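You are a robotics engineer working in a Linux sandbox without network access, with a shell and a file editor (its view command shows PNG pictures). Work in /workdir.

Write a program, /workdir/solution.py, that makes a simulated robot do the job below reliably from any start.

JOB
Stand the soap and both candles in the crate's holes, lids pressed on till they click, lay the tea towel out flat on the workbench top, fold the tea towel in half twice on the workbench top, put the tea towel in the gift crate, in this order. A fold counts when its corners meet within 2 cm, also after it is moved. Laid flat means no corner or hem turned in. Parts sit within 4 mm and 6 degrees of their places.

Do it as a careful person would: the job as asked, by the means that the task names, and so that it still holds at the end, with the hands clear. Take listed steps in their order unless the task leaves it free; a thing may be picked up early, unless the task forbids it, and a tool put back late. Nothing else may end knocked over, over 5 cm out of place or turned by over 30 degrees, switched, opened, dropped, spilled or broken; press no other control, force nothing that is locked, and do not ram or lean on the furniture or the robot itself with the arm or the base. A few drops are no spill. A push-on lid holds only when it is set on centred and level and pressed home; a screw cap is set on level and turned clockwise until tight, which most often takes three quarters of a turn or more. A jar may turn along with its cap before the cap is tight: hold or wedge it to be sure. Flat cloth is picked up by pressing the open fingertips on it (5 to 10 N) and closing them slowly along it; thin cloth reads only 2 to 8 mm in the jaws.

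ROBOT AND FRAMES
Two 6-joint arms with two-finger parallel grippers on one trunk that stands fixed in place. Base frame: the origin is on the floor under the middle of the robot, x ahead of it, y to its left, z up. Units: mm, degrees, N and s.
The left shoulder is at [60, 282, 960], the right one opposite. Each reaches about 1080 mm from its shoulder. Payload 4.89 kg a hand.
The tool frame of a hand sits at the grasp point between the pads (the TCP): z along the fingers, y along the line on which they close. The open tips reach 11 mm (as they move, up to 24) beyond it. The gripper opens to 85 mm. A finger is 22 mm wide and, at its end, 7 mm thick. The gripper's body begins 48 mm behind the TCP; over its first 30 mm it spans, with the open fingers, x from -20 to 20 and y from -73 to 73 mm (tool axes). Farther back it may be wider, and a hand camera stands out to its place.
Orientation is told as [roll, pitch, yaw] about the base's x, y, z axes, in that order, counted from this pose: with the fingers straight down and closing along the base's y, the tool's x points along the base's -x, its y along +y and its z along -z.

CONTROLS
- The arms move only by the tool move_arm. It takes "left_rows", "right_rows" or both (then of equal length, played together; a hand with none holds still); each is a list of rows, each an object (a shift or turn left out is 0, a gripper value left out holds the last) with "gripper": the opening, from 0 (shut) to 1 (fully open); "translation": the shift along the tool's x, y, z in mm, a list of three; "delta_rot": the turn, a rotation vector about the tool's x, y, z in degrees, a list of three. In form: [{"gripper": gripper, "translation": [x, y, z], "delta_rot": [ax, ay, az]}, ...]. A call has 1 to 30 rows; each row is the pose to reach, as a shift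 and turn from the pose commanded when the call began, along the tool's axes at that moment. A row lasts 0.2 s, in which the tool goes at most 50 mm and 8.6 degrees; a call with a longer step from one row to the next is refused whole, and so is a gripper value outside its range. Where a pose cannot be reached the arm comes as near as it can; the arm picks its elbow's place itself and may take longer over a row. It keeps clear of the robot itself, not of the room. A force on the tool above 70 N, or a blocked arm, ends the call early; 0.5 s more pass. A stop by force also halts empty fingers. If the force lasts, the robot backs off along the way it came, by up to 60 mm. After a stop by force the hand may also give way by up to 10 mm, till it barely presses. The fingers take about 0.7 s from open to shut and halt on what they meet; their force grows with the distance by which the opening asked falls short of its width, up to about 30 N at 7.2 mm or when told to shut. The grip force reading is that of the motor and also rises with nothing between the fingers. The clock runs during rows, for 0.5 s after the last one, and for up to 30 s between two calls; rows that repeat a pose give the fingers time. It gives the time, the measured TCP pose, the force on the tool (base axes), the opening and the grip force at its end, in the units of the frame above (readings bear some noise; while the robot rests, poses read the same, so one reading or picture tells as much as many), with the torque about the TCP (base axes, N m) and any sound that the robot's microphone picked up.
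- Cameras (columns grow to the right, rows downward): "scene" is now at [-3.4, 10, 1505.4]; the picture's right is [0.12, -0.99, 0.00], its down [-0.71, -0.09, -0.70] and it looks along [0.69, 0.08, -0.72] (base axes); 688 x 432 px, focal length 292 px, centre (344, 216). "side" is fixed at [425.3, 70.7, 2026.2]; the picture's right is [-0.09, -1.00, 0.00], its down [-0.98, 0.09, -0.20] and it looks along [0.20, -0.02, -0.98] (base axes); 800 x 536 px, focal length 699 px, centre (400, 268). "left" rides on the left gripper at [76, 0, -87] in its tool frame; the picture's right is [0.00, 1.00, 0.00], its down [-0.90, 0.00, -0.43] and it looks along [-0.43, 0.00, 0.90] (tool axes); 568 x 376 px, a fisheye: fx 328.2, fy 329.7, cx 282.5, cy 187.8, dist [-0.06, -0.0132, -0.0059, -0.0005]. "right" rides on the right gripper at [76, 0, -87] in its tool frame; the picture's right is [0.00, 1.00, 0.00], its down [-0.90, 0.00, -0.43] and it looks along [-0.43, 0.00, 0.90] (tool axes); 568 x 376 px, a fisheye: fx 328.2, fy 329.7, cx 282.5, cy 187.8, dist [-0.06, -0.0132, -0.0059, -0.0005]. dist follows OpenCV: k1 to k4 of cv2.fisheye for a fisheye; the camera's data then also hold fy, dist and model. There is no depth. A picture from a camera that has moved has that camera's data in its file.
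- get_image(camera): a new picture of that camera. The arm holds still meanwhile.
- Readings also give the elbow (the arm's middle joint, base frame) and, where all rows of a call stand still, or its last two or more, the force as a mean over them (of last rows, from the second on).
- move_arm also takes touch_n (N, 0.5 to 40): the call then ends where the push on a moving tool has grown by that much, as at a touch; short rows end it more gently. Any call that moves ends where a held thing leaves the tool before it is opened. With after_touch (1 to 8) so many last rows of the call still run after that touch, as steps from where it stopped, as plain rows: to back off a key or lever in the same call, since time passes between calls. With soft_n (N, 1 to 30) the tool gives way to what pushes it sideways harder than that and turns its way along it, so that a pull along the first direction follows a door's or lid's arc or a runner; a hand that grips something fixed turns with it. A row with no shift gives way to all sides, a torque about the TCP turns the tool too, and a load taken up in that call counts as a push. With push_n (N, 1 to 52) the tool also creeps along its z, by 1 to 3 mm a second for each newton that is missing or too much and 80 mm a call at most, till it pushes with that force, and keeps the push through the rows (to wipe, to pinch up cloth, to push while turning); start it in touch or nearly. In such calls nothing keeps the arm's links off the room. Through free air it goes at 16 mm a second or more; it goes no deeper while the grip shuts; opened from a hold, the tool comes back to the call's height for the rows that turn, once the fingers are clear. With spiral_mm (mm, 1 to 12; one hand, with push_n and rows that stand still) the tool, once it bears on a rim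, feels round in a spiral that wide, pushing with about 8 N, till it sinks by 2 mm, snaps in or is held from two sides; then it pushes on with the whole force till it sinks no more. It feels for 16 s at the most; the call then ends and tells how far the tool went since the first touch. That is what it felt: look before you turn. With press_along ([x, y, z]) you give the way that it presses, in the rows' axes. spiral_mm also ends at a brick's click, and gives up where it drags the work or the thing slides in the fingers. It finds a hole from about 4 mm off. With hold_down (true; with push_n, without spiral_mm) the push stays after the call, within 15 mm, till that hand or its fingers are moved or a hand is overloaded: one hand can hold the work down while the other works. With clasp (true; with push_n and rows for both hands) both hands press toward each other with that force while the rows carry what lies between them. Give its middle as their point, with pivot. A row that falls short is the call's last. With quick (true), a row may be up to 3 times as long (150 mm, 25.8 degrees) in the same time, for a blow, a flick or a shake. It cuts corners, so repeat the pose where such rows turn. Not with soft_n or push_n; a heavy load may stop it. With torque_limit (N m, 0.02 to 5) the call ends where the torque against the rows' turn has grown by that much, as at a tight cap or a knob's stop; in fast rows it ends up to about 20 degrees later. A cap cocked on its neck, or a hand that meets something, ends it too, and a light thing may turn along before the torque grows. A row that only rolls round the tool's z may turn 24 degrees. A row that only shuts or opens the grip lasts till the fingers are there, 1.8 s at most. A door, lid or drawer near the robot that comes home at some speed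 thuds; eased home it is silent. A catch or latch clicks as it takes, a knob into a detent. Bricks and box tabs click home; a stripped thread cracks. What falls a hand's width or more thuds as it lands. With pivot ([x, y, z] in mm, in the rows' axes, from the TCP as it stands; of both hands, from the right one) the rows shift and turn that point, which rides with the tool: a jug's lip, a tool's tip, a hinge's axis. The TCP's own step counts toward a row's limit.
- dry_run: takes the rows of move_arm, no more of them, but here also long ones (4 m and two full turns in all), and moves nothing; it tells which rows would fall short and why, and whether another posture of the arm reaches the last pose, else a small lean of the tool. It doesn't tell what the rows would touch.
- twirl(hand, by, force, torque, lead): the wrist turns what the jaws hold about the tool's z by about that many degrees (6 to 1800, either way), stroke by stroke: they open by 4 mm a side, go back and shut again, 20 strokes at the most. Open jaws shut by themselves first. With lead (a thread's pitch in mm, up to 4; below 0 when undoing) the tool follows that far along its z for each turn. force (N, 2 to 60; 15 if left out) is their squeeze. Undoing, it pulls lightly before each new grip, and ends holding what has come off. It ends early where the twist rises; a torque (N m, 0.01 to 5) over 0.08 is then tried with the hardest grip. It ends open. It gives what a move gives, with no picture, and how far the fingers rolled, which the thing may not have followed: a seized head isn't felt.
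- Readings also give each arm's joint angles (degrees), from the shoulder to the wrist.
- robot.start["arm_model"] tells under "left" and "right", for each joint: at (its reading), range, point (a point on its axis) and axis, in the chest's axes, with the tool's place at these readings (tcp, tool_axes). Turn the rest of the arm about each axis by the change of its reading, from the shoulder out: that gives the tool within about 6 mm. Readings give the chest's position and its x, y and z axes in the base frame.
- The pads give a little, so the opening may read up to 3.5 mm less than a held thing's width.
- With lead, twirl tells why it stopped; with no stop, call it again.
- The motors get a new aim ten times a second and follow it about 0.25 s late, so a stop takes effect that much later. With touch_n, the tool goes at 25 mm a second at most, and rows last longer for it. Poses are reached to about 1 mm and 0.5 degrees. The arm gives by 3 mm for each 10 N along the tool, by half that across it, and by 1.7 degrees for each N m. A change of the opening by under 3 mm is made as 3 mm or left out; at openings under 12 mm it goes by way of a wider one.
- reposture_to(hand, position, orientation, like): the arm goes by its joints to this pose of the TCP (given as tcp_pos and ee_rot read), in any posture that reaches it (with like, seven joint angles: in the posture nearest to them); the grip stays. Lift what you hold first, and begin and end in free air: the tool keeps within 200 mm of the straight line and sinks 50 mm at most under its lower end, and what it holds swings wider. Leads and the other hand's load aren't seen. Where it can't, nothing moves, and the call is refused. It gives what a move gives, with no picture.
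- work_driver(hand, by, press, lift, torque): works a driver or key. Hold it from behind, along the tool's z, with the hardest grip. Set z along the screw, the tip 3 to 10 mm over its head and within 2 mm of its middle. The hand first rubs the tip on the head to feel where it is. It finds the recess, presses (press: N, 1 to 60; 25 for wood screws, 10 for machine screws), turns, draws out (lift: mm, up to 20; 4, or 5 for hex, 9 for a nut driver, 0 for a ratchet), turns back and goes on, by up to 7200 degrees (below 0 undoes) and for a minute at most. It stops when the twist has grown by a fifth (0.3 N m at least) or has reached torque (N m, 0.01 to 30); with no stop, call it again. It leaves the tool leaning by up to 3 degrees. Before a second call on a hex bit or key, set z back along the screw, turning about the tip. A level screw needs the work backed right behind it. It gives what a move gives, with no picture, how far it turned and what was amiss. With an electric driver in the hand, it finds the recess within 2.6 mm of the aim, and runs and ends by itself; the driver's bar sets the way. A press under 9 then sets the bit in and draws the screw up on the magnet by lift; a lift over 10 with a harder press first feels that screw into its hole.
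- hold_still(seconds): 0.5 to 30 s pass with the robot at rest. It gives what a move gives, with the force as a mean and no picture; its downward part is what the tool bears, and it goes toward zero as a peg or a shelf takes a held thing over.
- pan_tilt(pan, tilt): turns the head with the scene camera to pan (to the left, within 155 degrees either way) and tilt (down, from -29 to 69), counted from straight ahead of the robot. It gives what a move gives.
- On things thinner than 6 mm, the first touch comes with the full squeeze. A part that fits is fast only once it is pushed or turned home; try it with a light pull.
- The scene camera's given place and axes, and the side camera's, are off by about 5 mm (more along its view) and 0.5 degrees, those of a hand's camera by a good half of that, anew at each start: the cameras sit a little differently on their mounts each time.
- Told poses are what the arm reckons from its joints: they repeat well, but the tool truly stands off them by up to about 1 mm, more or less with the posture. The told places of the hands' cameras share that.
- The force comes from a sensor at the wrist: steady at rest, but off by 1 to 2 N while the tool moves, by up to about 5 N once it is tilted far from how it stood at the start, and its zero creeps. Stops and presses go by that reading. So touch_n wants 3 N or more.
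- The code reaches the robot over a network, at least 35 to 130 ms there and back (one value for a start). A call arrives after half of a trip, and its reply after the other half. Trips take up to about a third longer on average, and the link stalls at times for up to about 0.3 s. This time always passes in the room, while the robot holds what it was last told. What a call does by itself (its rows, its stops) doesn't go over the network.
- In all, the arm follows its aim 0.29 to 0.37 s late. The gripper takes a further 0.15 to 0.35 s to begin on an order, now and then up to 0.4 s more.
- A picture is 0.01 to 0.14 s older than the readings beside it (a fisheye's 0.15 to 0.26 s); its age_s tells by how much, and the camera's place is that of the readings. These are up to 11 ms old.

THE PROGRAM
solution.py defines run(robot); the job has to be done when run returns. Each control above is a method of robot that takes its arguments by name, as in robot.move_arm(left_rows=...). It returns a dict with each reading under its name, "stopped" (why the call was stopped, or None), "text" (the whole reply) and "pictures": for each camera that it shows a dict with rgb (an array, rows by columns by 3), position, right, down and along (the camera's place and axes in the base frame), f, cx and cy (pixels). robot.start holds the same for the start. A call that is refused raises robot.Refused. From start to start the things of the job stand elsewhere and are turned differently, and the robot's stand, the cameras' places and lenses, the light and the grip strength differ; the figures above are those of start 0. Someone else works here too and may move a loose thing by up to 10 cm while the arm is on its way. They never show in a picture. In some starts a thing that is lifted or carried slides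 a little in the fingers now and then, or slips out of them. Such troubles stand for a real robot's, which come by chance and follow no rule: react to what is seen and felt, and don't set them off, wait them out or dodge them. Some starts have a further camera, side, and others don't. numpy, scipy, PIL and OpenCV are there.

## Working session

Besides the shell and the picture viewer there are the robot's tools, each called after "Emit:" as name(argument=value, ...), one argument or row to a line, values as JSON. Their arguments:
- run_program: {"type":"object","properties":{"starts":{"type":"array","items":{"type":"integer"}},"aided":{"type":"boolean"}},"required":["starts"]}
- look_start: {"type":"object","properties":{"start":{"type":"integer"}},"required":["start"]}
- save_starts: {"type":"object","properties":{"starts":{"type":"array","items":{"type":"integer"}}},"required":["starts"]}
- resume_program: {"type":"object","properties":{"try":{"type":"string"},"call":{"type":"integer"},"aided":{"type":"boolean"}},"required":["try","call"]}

Start 0 reads:
t: 0.0
left_tcp_pos: [639.0, 284.1, 1054.7]
left_ee_rot: [0.0, 0.0, 0.0]
left_wrist_force: [0.0, 0.0, 0.0]
left_wrist_torque: [0.0, 0.0, 0.0]
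left_finger_gap: 85.1
left_grip_force: 0.0
left_joint angles: [0.2, 12.9, 0.0, 88.5, 101.4, 90.0, 0.2]
left_elbow: [155.1, 413.0, 1373.9]
right_tcp_pos: [530.4, -180.3, 1100.1]
right_ee_rot: [-0.1, 0.0, 0.0]
right_wrist_force: [0.0, 0.0, 0.0]
right_wrist_torque: [0.0, 0.0, 0.0]
right_finger_gap: 85.1
right_grip_force: 0.0
right_joint angles: [12.4, 2.9, 0.0, 93.3, 96.2, 90.1, 12.3]
right_elbow: [79.1, -408.9, 1384.0]
chest position: [-0.2, 0.0, 960.0]
chest axes: [[1.0, -0.0004, 0.0], [0.0004, 1.0, 0.0], [0.0, 0.0, 1.0]]
head pan, tilt: [6.9, 45.7]
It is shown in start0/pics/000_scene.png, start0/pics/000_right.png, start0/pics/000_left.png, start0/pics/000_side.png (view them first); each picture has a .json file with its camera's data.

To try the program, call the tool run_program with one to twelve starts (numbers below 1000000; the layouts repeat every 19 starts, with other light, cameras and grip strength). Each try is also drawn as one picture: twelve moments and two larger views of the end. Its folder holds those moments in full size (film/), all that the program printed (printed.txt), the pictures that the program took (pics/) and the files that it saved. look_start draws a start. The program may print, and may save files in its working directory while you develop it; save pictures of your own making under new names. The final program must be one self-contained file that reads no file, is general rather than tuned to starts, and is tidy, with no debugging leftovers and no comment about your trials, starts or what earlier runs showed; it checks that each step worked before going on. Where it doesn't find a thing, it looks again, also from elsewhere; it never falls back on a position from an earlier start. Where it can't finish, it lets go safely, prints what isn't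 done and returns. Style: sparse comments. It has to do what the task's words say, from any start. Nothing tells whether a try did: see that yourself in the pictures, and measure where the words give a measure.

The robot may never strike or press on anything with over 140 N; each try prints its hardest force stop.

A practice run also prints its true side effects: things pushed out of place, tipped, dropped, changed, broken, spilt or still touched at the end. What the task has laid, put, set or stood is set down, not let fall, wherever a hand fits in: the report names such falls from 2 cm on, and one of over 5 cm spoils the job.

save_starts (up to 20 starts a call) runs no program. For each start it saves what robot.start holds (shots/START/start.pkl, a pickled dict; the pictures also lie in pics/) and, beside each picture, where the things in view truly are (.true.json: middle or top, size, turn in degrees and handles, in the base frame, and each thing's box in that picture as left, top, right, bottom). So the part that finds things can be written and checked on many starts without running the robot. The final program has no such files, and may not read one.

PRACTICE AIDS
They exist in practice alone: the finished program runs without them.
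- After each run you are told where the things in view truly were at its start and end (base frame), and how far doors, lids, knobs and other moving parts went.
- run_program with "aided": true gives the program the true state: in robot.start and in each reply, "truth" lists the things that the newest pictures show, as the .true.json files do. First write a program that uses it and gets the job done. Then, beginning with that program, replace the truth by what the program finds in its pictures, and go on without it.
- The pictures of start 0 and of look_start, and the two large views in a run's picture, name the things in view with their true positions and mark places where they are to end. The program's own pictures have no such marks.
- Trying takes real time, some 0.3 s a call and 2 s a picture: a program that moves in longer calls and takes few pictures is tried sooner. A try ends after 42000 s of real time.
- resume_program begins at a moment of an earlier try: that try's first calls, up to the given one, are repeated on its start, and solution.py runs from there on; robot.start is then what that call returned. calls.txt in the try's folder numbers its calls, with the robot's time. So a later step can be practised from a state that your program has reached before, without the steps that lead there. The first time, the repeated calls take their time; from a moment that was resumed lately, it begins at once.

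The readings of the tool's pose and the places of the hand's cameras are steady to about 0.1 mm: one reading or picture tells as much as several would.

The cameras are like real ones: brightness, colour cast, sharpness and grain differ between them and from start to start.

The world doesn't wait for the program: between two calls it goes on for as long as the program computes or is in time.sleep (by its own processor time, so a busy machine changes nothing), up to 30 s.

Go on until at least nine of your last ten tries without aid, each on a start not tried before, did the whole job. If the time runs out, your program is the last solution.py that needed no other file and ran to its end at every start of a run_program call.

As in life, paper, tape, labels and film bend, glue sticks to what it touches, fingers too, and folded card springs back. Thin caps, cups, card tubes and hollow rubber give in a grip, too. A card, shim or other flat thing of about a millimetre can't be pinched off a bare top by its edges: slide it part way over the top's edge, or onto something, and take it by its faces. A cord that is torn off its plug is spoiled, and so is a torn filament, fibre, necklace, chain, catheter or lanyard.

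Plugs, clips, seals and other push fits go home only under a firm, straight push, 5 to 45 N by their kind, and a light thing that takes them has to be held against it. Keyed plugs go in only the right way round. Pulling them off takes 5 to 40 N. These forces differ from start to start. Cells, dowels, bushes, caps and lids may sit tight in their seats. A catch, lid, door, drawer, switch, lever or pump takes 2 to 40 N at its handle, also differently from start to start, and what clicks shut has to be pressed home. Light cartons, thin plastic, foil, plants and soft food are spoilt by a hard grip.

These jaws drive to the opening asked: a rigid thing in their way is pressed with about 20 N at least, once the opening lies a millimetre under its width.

```bash
cd /workdir; ls -laR . | head -50; cat start0/pics/*.json; nproc; free -g; python3 -V; pip list 2>/dev/null
```

```text
.:
total 16
drwxr-xr-x  4 agent agent 4096 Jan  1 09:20 .
drwxr-xr-x 22 root  root  4096 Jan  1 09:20 ..
drwxr-xr-x  2 agent agent 4096 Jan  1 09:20 pics
drwxr-xr-x  3 agent agent 4096 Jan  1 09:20 start0

./pics:
total 8
drwxr-xr-x 2 agent agent 4096 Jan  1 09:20 .
drwxr-xr-x 4 agent agent 4096 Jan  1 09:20 ..

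./start0:
total 12
drwxr-xr-x 3 agent agent 4096 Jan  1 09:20 .
drwxr-xr-x 4 agent agent 4096 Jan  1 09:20 ..
drwxr-xr-x 2 agent agent 4096 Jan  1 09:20 pics

./start0/pics:
total 1700
drwxr-xr-x 2 agent agent   4096 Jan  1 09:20 .
drwxr-xr-x 3 agent agent   4096 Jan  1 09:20 ..
-rw-r--r-- 1 agent agent    271 Jan  1  1970 000_left.json
-rw-r--r-- 1 agent agent 281603 Jan  1  1970 000_left.png
-rw-r--r-- 1 agent agent    268 Jan  1  1970 000_right.json
-rw-r--r-- 1 agent agent 280582 Jan  1  1970 000_right.png
-rw-r--r-- 1 agent agent    191 Jan  1  1970 000_scene.json
-rw-r--r-- 1 agent agent 471011 Jan  1  1970 000_scene.png
-rw-r--r-- 1 agent agent    195 Jan  1  1970 000_side.json
-rw-r--r-- 1 agent agent 676386 Jan  1  1970 000_side.png
{"position": [563.3, 283.5, 1142.4], "right": [0.0014, 1.0, 0.0005], "down": [0.9025, -0.0015, 0.4307], "along": [0.4307, -0.0001, -0.9025], "f": 328.2, "cx": 282.5, "cy": 187.8, "fy": 329.7, "dist": [-0.06, -0.0132, -0.0059, -0.0005], "model": "fisheye", "age_s": 0.233}{"position": [454.3, -180.7, 1186.2], "right": [0.0002, 1.0, -0.001], "down": [0.9024, 0.0003, 0.431], "along": [0.431, -0.001, -0.9024], "f": 328.2, "cx": 282.5, "cy": 187.8, "fy": 329.7, "dist": [-0.06, -0.0132, -0.0059, -0.0005], "model": "fisheye", "age_s": 0.235}{"position": [-3.4, 10.0, 1505.4], "right": [0.1194, -0.9929, 0.0], "down": [-0.711, -0.0855, -0.698], "along": [0.693, 0.0833, -0.7161], "f": 291.8, "cx": 344.0, "cy": 216.0, "age_s": 0.057}{"position": [425.3, 70.7, 2026.2], "right": [-0.087, -0.9962, 0.0], "down": [-0.9756, 0.0852, -0.2021], "along": [0.2014, -0.0176, -0.9794], "f": 699.1, "cx": 400.0, "cy": 268.0, "age_s": 0.038}2
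               total        used        free      shared  buff/cache   available
Mem:               3           0           3           0           0           3
Swap:              0           0           0
Python 3.13.15
```

View /workdir/start0/pics/000_scene.png

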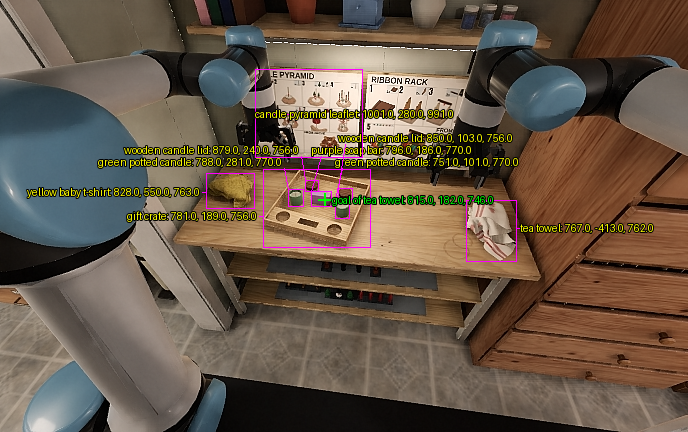

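View /workdir/start0/pics/000_side.png

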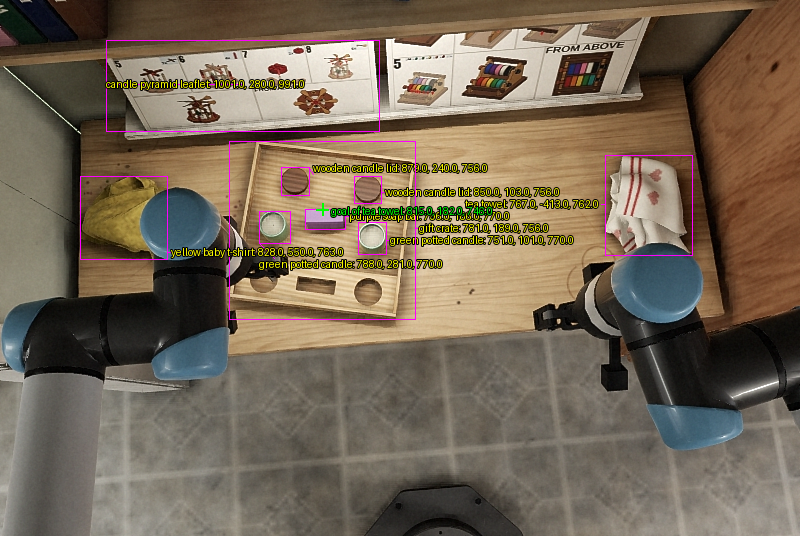

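View /workdir/start0/pics/000_left.png

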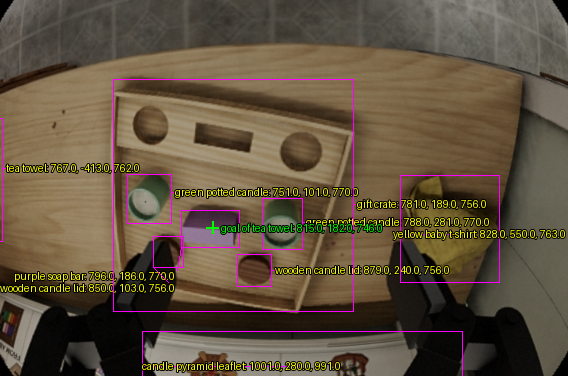

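View /workdir/start0/pics/000_right.png

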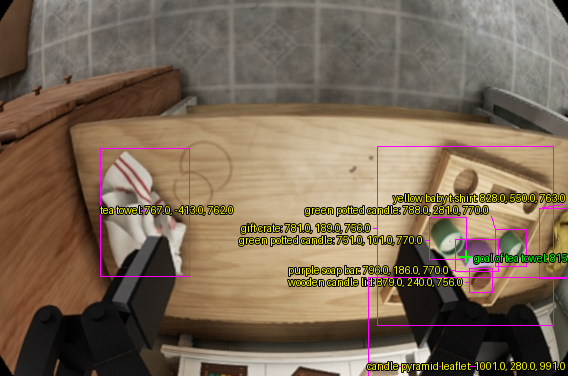

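Emit:
save_starts(
  starts=[0,1,2,3,4,5,6,7,8,9,10,11,12,13,14,15,16,17,18],
)

```text
shots/0: start.pkl, pics/000_scene.true.json, pics/000_right.true.json, pics/000_left.true.json, pics/000_side.true.json
shots/1: start.pkl, pics/000_scene.true.json, pics/000_right.true.json, pics/000_left.true.json, pics/000_side.true.json
shots/2: start.pkl, pics/000_scene.true.json, pics/000_right.true.json, pics/000_left.true.json, pics/000_side.true.json
shots/3: start.pkl, pics/000_scene.true.json, pics/000_right.true.json, pics/000_left.true.json, pics/000_side.true.json
shots/4: start.pkl, pics/000_scene.true.json, pics/000_right.true.json, pics/000_left.true.json, pics/000_side.true.json
shots/5: start.pkl, pics/000_scene.true.json, pics/000_right.true.json, pics/000_left.true.json, pics/000_side.true.json
shots/6: start.pkl, pics/000_scene.true.json, pics/000_right.true.json, pics/000_left.true.json, pics/000_side.true.json
shots/7: start.pkl, pics/000_scene.true.json, pics/000_right.true.json, pics/000_left.true.json, pics/000_side.true.json
shots/8: start.pkl, pics/000_scene.true.json, pics/000_right.true.json, pics/000_left.true.json, pics/000_side.true.json
shots/9: start.pkl, pics/000_scene.true.json, pics/000_right.true.json, pics/000_left.true.json, pics/000_side.true.json
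shots/10: start.pkl, pics/000_scene.true.json, pics/000_right.true.json, pics/000_left.true.json, pics/000_side.true.json
shots/11: start.pkl, pics/000_scene.true.json, pics/000_right.true.json, pics/000_left.true.json, pics/000_side.true.json
shots/12: start.pkl, pics/000_scene.true.json, pics/000_right.true.json, pics/000_left.true.json, pics/000_side.true.json
shots/13: start.pkl, pics/000_scene.true.json, pics/000_right.true.json, pics/000_left.true.json, pics/000_side.true.json
shots/14: start.pkl, pics/000_scene.true.json, pics/000_right.true.json, pics/000_left.true.json, pics/000_side.true.json
shots/15: start.pkl, pics/000_scene.true.json, pics/000_right.true.json, pics/000_left.true.json, pics/000_side.true.json
shots/16: start.pkl, pics/000_scene.true.json, pics/000_right.true.json, pics/000_left.true.json, pics/000_side.true.json
shots/17: start.pkl, pics/000_scene.true.json, pics/000_right.true.json, pics/000_left.true.json, pics/000_side.true.json
shots/18: start.pkl, pics/000_scene.true.json, pics/000_right.true.json, pics/000_left.true.json, pics/000_side.true.json
```

```bash
cd /workdir; mkdir -p dev viz; cat > dev/truth.py <<'E'
import json,glob,pickle,sys
for s in range(19):
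    st=pickle.load(open(f'shots/{s}/start.pkl','rb'))
    print('==',s,list(st['pictures']),st['left_tcp_pos'],st['left_ee_rot'],st['right_tcp_pos'],st['right_ee_rot'],st['head pan, tilt'],st['chest position'])
    seen={}
    for f in glob.glob(f'shots/{s}/pics/*.true.json'):
        for t in json.load(open(f))['things']:
            t.pop('box',None)
            seen[json.dumps(t)]=t
    for t in sorted(seen.values(),key=lambda t:t['name']):
        if 'corners' in t: print('  ',t['name'],t['centre'],t['top_z'],t['lies_open'])
        else: print('  ',t['name'],t.get('centre',t.get('top')),t['size'],t['yaw'],t.get('tilt',''))
E
python3 dev/truth.py | sed 's/\.0//g'
python3 - <<'E'
from PIL import Image
for name,rng in (('a',range(0,9)),('b',range(9,19))):
    W=Image.new('RGB',(688*3,432*((len(rng)+2)//3)))
    for i,s in enumerate(rng):
        W.paste(Image.open(f'shots/{s}/pics/000_scene.png'),((i%3)*688,(i//3)*432))
    W.save(f'viz/scenes_{name}.png')
E
```

```text
== 0 ['scene', 'right', 'left', 'side'] [639, 284.1, 1054.7] [0, 0, 0] [530.4, -180.3, 1100.1] [-0.1, 0, 0] [6.9, 45.7] [-0.2, 0, 960]
   candle pyramid leaflet [1001, 280, 991] [420, 300, 3] -90 76
   gift crate [815, 182, 746] [290, 218] 78 
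   gift crate [781, 189, 756] [306, 304, 32] 78 0
   green potted candle [751, 101, 770] [50, 50, 48] 78 0
   green potted candle [788, 281, 770] [50, 50, 48] 78 0
   purple soap bar [796, 186, 770] [70, 25, 48] 86 0
   tea towel [767, -413, 762] 806 0.18
   wooden candle lid [850, 103, 756] [51, 51, 20] 78 0
   wooden candle lid [879, 240, 756] [51, 51, 20] 78 0
   workbench top [798, 60, 740] [1180, 459] -90 
   yellow baby t-shirt [828, 550, 763] 810 0.25
== 1 ['scene', 'right', 'left', 'side'] [553.1, 528, 1056.5] [-0.1, 0.1, -0.1] [558.6, -46.5, 1026.3] [0.1, -0.1, 0] [17.6, 49] [-0, 0, 959.9]
   candle pyramid leaflet [951, 430, 991] [420, 300, 3] -90 76
   gift crate [728, 433, 746] [290, 218] -171 
   gift crate [734, 399, 756] [306, 304, 32] -171 0
   green potted candle [827, 402, 770] [50, 50, 48] -171 0
   green potted candle [645, 372, 770] [50, 50, 48] -171 0
   purple soap bar [732, 413, 770] [70, 25, 48] -163 0
   ribbon rack leaflet [951, -10, 991] [420, 300, 3] -90 76
   tea towel [760, -271, 762] 801 0.19
   wooden candle lid [789, 494, 756] [51, 51, 20] -171 0
   wooden candle lid [651, 471, 756] [51, 51, 20] -171 0
   workbench top [748, 210, 740] [1180, 459] -90 
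   yellow baby t-shirt [778, 700, 763] 810 0.25
== 2 ['scene', 'right', 'left', 'side'] [537.8, 157.9, 1055.2] [0, 0, 0] [637.8, -333.8, 1110.7] [0, -0.1, 0] [-1.3, 48.7] [0, -0.1, 960.1]
   candle pyramid leaflet [851, 230, 991] [420, 300, 3] -90 76
   gift crate [615, 164, 746] [290, 218] -14 
   gift crate [623, 198, 756] [306, 304, 32] -14 0
   green potted candle [537, 231, 770] [50, 50, 48] -14 0
   green potted candle [715, 188, 770] [50, 50, 48] -14 0
   purple soap bar [620, 183, 770] [70, 25, 48] -6 0
   ribbon rack leaflet [851, -210, 991] [420, 300, 3] -90 76
   tea towel [647, -420, 765] 807 0.18
   wooden candle lid [535, 132, 756] [51, 51, 20] -14 0
   wooden candle lid [671, 99, 756] [51, 51, 20] -14 0
   workbench top [648, 10, 740] [1180, 459] -90 
== 3 ['scene', 'right', 'left', 'side'] [595.7, 254, 1078.3] [-0.1, 0.1, -0.1] [517.7, -214.6, 1089.7] [0.1, 0, 0] [9, 48] [-0, -0, 959.9]
   candle pyramid leaflet [901, 330, 991] [420, 300, 3] -90 76
   gift crate [620, 204, 746] [290, 218] -99 
   gift crate [655, 199, 756] [306, 304, 32] -99 0
   green potted candle [681, 288, 770] [50, 50, 48] -99 0
   green potted candle [653, 106, 770] [50, 50, 48] -99 0
   purple soap bar [640, 201, 770] [70, 25, 48] -91 0
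   ribbon rack leaflet [901, -110, 991] [420, 300, 3] -90 76
   tea towel [733, -318, 764] 807 0.18
   wooden candle lid [582, 281, 756] [51, 51, 20] -99 0
   wooden candle lid [561, 142, 756] [51, 51, 20] -99 0
   workbench top [698, 110, 740] [1180, 459] -90 
== 4 ['scene', 'right', 'left', 'side'] [550, 373.4, 1077.3] [0, 0, 0] [531.3, -177.9, 1058.8] [0, 0, -0.1] [6.5, 44.9] [0.2, 0.2, 960]
   candle pyramid leaflet [951, 330, 991] [420, 300, 3] -90 76
   gift crate [751, 328, 746] [290, 218] 86 
   gift crate [716, 330, 756] [306, 304, 32] 86 0
   green potted candle [699, 239, 770] [50, 50, 48] 86 0
   green potted candle [710, 422, 770] [50, 50, 48] 86 0
   purple soap bar [731, 329, 770] [70, 25, 48] 94 0
   ribbon rack leaflet [951, -110, 991] [420, 300, 3] -90 76
   tea towel [789, -335, 765] 812 0.18
   wooden candle lid [797, 255, 756] [51, 51, 20] 86 0
   wooden candle lid [805, 394, 756] [51, 51, 20] 86 0
   workbench top [748, 110, 740] [1180, 459] -90 
   yellow baby t-shirt [778, 600, 763] 810 0.25
== 5 ['scene', 'right', 'left', 'side'] [639.3, 340.7, 1125.1] [0, 0, 0] [597.2, -153.5, 1047.1] [0, 0.1, 0] [6.9, 45.9] [-0, -0.1, 959.9]
   candle pyramid leaflet [951, 330, 991] [420, 300, 3] -90 76
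   gift crate [699, 230, 746] [290, 218] -173 
   gift crate [703, 196, 756] [306, 304, 32] -173 0
   green potted candle [796, 195, 770] [50, 50, 48] -173 0
   green potted candle [613, 172, 770] [50, 50, 48] -173 0
   purple soap bar [701, 211, 770] [70, 25, 48] -165 0
   ribbon rack leaflet [951, -110, 991] [420, 300, 3] -90 76
   tea towel [722, -316, 763] 808 0.18
   wooden candle lid [762, 289, 756] [51, 51, 20] -173 0
   wooden candle lid [623, 271, 756] [51, 51, 20] -173 0
   workbench top [748, 110, 740] [1180, 459] -90 
== 6 ['scene', 'right', 'left', 'side'] [660, 417.8, 1081.7] [0, 0, -0.3] [555.8, -72.6, 1065.9] [0.1, 0, -0.1] [12.1, 49.7] [0, 0.2, 960]
   candle pyramid leaflet [851, 380, 991] [420, 300, 3] -90 76
   gift crate [667, 327, 746] [290, 218] 91 
   gift crate [632, 327, 756] [306, 304, 32] 91 0
   green potted candle [622, 235, 770] [50, 50, 48] 91 0
   green potted candle [619, 419, 770] [50, 50, 48] 91 0
   purple soap bar [647, 327, 770] [70, 25, 48] 99 0
   ribbon rack leaflet [851, -60, 991] [420, 300, 3] -90 76
   tea towel [619, -313, 764] 809 0.19
   wooden candle lid [718, 258, 756] [51, 51, 20] 91 0
   wooden candle lid [716, 398, 756] [51, 51, 20] 91 0
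   workbench top [648, 160, 740] [1180, 459] -90 
   yellow baby t-shirt [678, 650, 763] 810 0.25
== 7 ['scene', 'right', 'left', 'side'] [537.5, 252.5, 1106.7] [0, 0, 0] [639.1, -285.3, 1112] [0, 0, 0] [4, 48.8] [0.1, 0.1, 960.1]
   candle pyramid leaflet [851, 280, 991] [420, 300, 3] -90 76
   gift crate [672, 138, 746] [290, 218] 88 
   gift crate [637, 140, 756] [306, 304, 32] 88 0
   green potted candle [622, 48, 770] [50, 50, 48] 88 0
   green potted candle [628, 232, 770] [50, 50, 48] 88 0
   purple soap bar [652, 139, 770] [70, 25, 48] 96 0
   ribbon rack leaflet [851, -160, 991] [420, 300, 3] -90 76
   tea towel [622, -367, 764] 807 0.18
   wooden candle lid [719, 67, 756] [51, 51, 20] 88 0
   wooden candle lid [725, 207, 756] [51, 51, 20] 88 0
   workbench top [648, 60, 740] [1180, 459] -90 
== 8 ['scene', 'right', 'left', 'side'] [672.2, 236.1, 1043.2] [0, 0, 0] [498.5, -255.7, 1053.9] [0, 0, 0.1] [9.9, 47] [0.1, 0.2, 960]
   candle pyramid leaflet [951, 330, 991] [420, 300, 3] -90 76
   gift crate [742, 143, 746] [290, 218] 31 
   gift crate [724, 173, 756] [306, 304, 32] 31 0
   green potted candle [639, 136, 770] [50, 50, 48] 31 0
   green potted candle [797, 230, 770] [50, 50, 48] 31 0
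   purple soap bar [732, 160, 770] [70, 25, 48] 39 0
   ribbon rack leaflet [951, -110, 991] [420, 300, 3] -90 76
   tea towel [735, -319, 765] 808 0.19
   wooden candle lid [708, 64, 756] [51, 51, 20] 31 0
   wooden candle lid [828, 136, 756] [51, 51, 20] 31 0
   workbench top [748, 110, 740] [1180, 459] -90 
== 9 ['scene', 'right', 'left', 'side'] [516, 328.9, 1079.7] [0, 0, 0] [569.2, -236.6, 1072.7] [-0.1, 0, 0.1] [8.8, 48.6] [0.1, -0, 960]
   candle pyramid leaflet [901, 330, 991] [420, 300, 3] -90 76
   gift crate [684, 197, 746] [290, 218] -5 
   gift crate [687, 232, 756] [306, 304, 32] -5 0
   green potted candle [597, 252, 770] [50, 50, 48] -5 0
   green potted candle [780, 235, 770] [50, 50, 48] -5 0
   purple soap bar [686, 217, 770] [70, 25, 48] 3 0
   ribbon rack leaflet [901, -110, 991] [420, 300, 3] -90 76
   tea towel [668, -346, 764] 809 0.18
   wooden candle lid [610, 153, 756] [51, 51, 20] -5 0
   wooden candle lid [749, 141, 756] [51, 51, 20] -5 0
   workbench top [698, 110, 740] [1180, 459] -90 
== 10 ['scene', 'right', 'left', 'side'] [519.5, 350.7, 1129.1] [0.1, -0.1, 0] [548.7, -114.4, 1093.4] [0, -0.1, -0.1] [6.6, 48.9] [-0, 0.1, 960.2]
   candle pyramid leaflet [851, 330, 991] [420, 300, 3] -90 76
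   gift crate [570, 320, 746] [290, 218] -90 
   gift crate [605, 320, 756] [306, 304, 32] -90 0
   green potted candle [617, 412, 770] [50, 50, 48] -90 0
   green potted candle [617, 228, 770] [50, 50, 48] -90 0
   purple soap bar [590, 320, 770] [70, 25, 48] -82 0
   ribbon rack leaflet [851, -110, 991] [420, 300, 3] -90 76
   tea towel [657, -373, 764] 812 0.18
   wooden candle lid [520, 390, 756] [51, 51, 20] -90 0
   wooden candle lid [520, 250, 756] [51, 51, 20] -90 0
   workbench top [648, 110, 740] [1180, 459] -90 
== 11 ['scene', 'right', 'left', 'side'] [557.3, 446.9, 1070] [0, 0, 0] [472.4, -46.2, 1114.5] [0.1, -0.1, 0] [14.9, 49.5] [-0, -0, 959.9]
   candle pyramid leaflet [901, 430, 991] [420, 300, 3] -90 76
   gift crate [727, 402, 746] [290, 218] 78 
   gift crate [693, 409, 756] [306, 304, 32] 78 0
   green potted candle [662, 322, 770] [50, 50, 48] 78 0
   green potted candle [701, 501, 770] [50, 50, 48] 78 0
   purple soap bar [708, 406, 770] [70, 25, 48] 86 0
   ribbon rack leaflet [901, -10, 991] [420, 300, 3] -90 76
   tea towel [721, -302, 763] 805 0.19
   wooden candle lid [761, 322, 756] [51, 51, 20] 78 0
   wooden candle lid [791, 459, 756] [51, 51, 20] 78 0
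   workbench top [697, 210, 740] [1180, 459] -90 
   yellow baby t-shirt [728, 700, 763] 810 0.25
== 12 ['scene', 'right', 'left', 'side'] [513.3, 225.2, 1053] [0, 0, 0] [535.1, -167.3, 1131.2] [0, 0, 0] [4.3, 48.4] [0, -0, 960]
   candle pyramid leaflet [851, 330, 991] [420, 300, 3] -90 76
   gift crate [664, 180, 746] [290, 218] 101 
   gift crate [630, 173, 756] [306, 304, 32] 101 0
   green potted candle [636, 80, 770] [50, 50, 48] 101 0
   green potted candle [600, 261, 770] [50, 50, 48] 101 0
   purple soap bar [645, 176, 770] [70, 25, 48] 109 0
   ribbon rack leaflet [851, -110, 991] [420, 300, 3] -90 76
   tea towel [652, -380, 763] 804 0.18
   wooden candle lid [727, 121, 756] [51, 51, 20] 101 0
   wooden candle lid [700, 258, 756] [51, 51, 20] 101 0
   workbench top [648, 110, 740] [1180, 459] -90 
== 13 ['scene', 'right', 'left', 'side'] [537, 444, 1042.3] [0, 0, 0] [559, -34.9, 1092.3] [0, -0.1, 0] [16.4, 50.4] [-0, -0.2, 960]
   candle pyramid leaflet [851, 430, 991] [420, 300, 3] -90 76
   gift crate [621, 382, 746] [290, 218] -90 
   gift crate [656, 382, 756] [306, 304, 32] -90 0
   green potted candle [668, 474, 770] [50, 50, 48] -90 0
   green potted candle [668, 290, 770] [50, 50, 48] -90 0
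   purple soap bar [641, 382, 770] [70, 25, 48] -82 0
   ribbon rack leaflet [851, -10, 991] [420, 300, 3] -90 76
   tea towel [602, -181, 763] 806 0.19
   wooden candle lid [571, 452, 756] [51, 51, 20] -90 0
   wooden candle lid [571, 312, 756] [51, 51, 20] -90 0
   workbench top [648, 210, 740] [1180, 459] -90 
   yellow baby t-shirt [678, 700, 763] 810 0.25
== 14 ['scene', 'right', 'left', 'side'] [486.7, 278.4, 1083.7] [0, 0, 0] [661.8, -187.5, 1031.2] [0, 0, -0.1] [10, 48.9] [-0.1, -0.1, 960.1]
   candle pyramid leaflet [851, 380, 991] [420, 300, 3] -90 76
   gift crate [679, 259, 746] [290, 218] 86 
   gift crate [644, 262, 756] [306, 304, 32] 86 0
   green potted candle [626, 171, 770] [50, 50, 48] 86 0
   green potted candle [638, 354, 770] [50, 50, 48] 86 0
   purple soap bar [659, 261, 770] [70, 25, 48] 94 0
   ribbon rack leaflet [851, -60, 991] [420, 300, 3] -90 76
   tea towel [684, -299, 765] 809 0.18
   wooden candle lid [724, 186, 756] [51, 51, 20] 86 0
   wooden candle lid [734, 326, 756] [51, 51, 20] 86 0
   workbench top [648, 160, 740] [1180, 459] -90 
== 15 ['scene', 'right', 'left', 'side'] [586.2, 380.1, 1119.2] [0, 0, 0] [532.4, -174.3, 1080] [0, 0, -0.1] [4.9, 45.1] [-0.1, 0.1, 959.9]
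   candle pyramid leaflet [901, 330, 991] [420, 300, 3] -90 76
   gift crate [698, 310, 746] [290, 218] 171 
   gift crate [693, 275, 756] [306, 304, 32] 171 0
   green potted candle [782, 249, 770] [50, 50, 48] 171 0
   green potted candle [600, 278, 770] [50, 50, 48] 171 0
   purple soap bar [695, 290, 770] [70, 25, 48] 179 0
   ribbon rack leaflet [901, -110, 991] [420, 300, 3] -90 76
   tea towel [668, -328, 765] 810 0.19
   wooden candle lid [775, 348, 756] [51, 51, 20] 171 0
   wooden candle lid [637, 370, 756] [51, 51, 20] 171 0
   workbench top [698, 110, 740] [1180, 459] -90 
   yellow baby t-shirt [728, 600, 763] 810 0.25
== 16 ['scene', 'right', 'left', 'side'] [615.2, 393.5, 1072.3] [0, 0.1, -0.1] [547.2, -119.9, 1048.1] [0.1, 0, 0] [6.6, 42.4] [-0.2, -0.1, 959.9]
   candle pyramid leaflet [1001, 330, 991] [420, 300, 3] -90 76
   gift crate [720, 320, 746] [290, 218] -90 
   gift crate [755, 320, 756] [306, 304, 32] -90 0
   green potted candle [767, 412, 770] [50, 50, 48] -90 0
   green potted candle [767, 228, 770] [50, 50, 48] -90 0
   purple soap bar [740, 320, 770] [70, 25, 48] -82 0
   tea towel [819, -371, 763] 803 0.18
   wooden candle lid [670, 390, 756] [51, 51, 20] -90 0
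   wooden candle lid [670, 250, 756] [51, 51, 20] -90 0
   workbench top [798, 110, 740] [1180, 459] -90 
   yellow baby t-shirt [828, 600, 763] 810 0.25
== 17 ['scene', 'right', 'left', 'side'] [650.8, 268.1, 1066.3] [0, 0.1, -0.1] [576.2, -262.9, 1115.3] [0, 0, 0] [1.9, 46.5] [0.1, 0, 960.1]
   candle pyramid leaflet [901, 280, 991] [420, 300, 3] -90 76
   gift crate [656, 97, 746] [290, 218] -48 
   gift crate [682, 121, 756] [306, 304, 32] -48 0
   green potted candle [629, 197, 770] [50, 50, 48] -48 0
   green potted candle [753, 60, 770] [50, 50, 48] -48 0
   purple soap bar [671, 111, 770] [70, 25, 48] -40 0
   ribbon rack leaflet [901, -160, 991] [420, 300, 3] -90 76
   tea towel [715, -431, 765] 814 0.17
   wooden candle lid [572, 116, 756] [51, 51, 20] -48 0
   wooden candle lid [666, 12, 756] [51, 51, 20] -48 0
   workbench top [698, 60, 740] [1180, 459] -90 
   yellow baby t-shirt [728, 550, 763] 810 0.25
== 18 ['scene', 'right', 'left', 'side'] [595.1, 262.2, 1118.5] [0, 0, 0] [541.2, -144.8, 1116.4] [0, 0, 0] [3.3, 48.2] [-0.1, -0.1, 960.1]
   candle pyramid leaflet [851, 280, 991] [420, 300, 3] -90 76
   gift crate [586, 186, 746] [290, 218] 4 
   gift crate [583, 221, 756] [306, 304, 32] 4 0
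   green potted candle [490, 226, 770] [50, 50, 48] 4 0
   green potted candle [674, 240, 770] [50, 50, 48] 4 0
   purple soap bar [584, 206, 770] [70, 25, 48] 12 0
   ribbon rack leaflet [851, -160, 991] [420, 300, 3] -90 76
   tea towel [714, -426, 764] 805 0.19
   wooden candle lid [519, 131, 756] [51, 51, 20] 4 0
   wooden candle lid [659, 141, 756] [51, 51, 20] 4 0
   workbench top [647, 60, 740] [1180, 459] -90 
```

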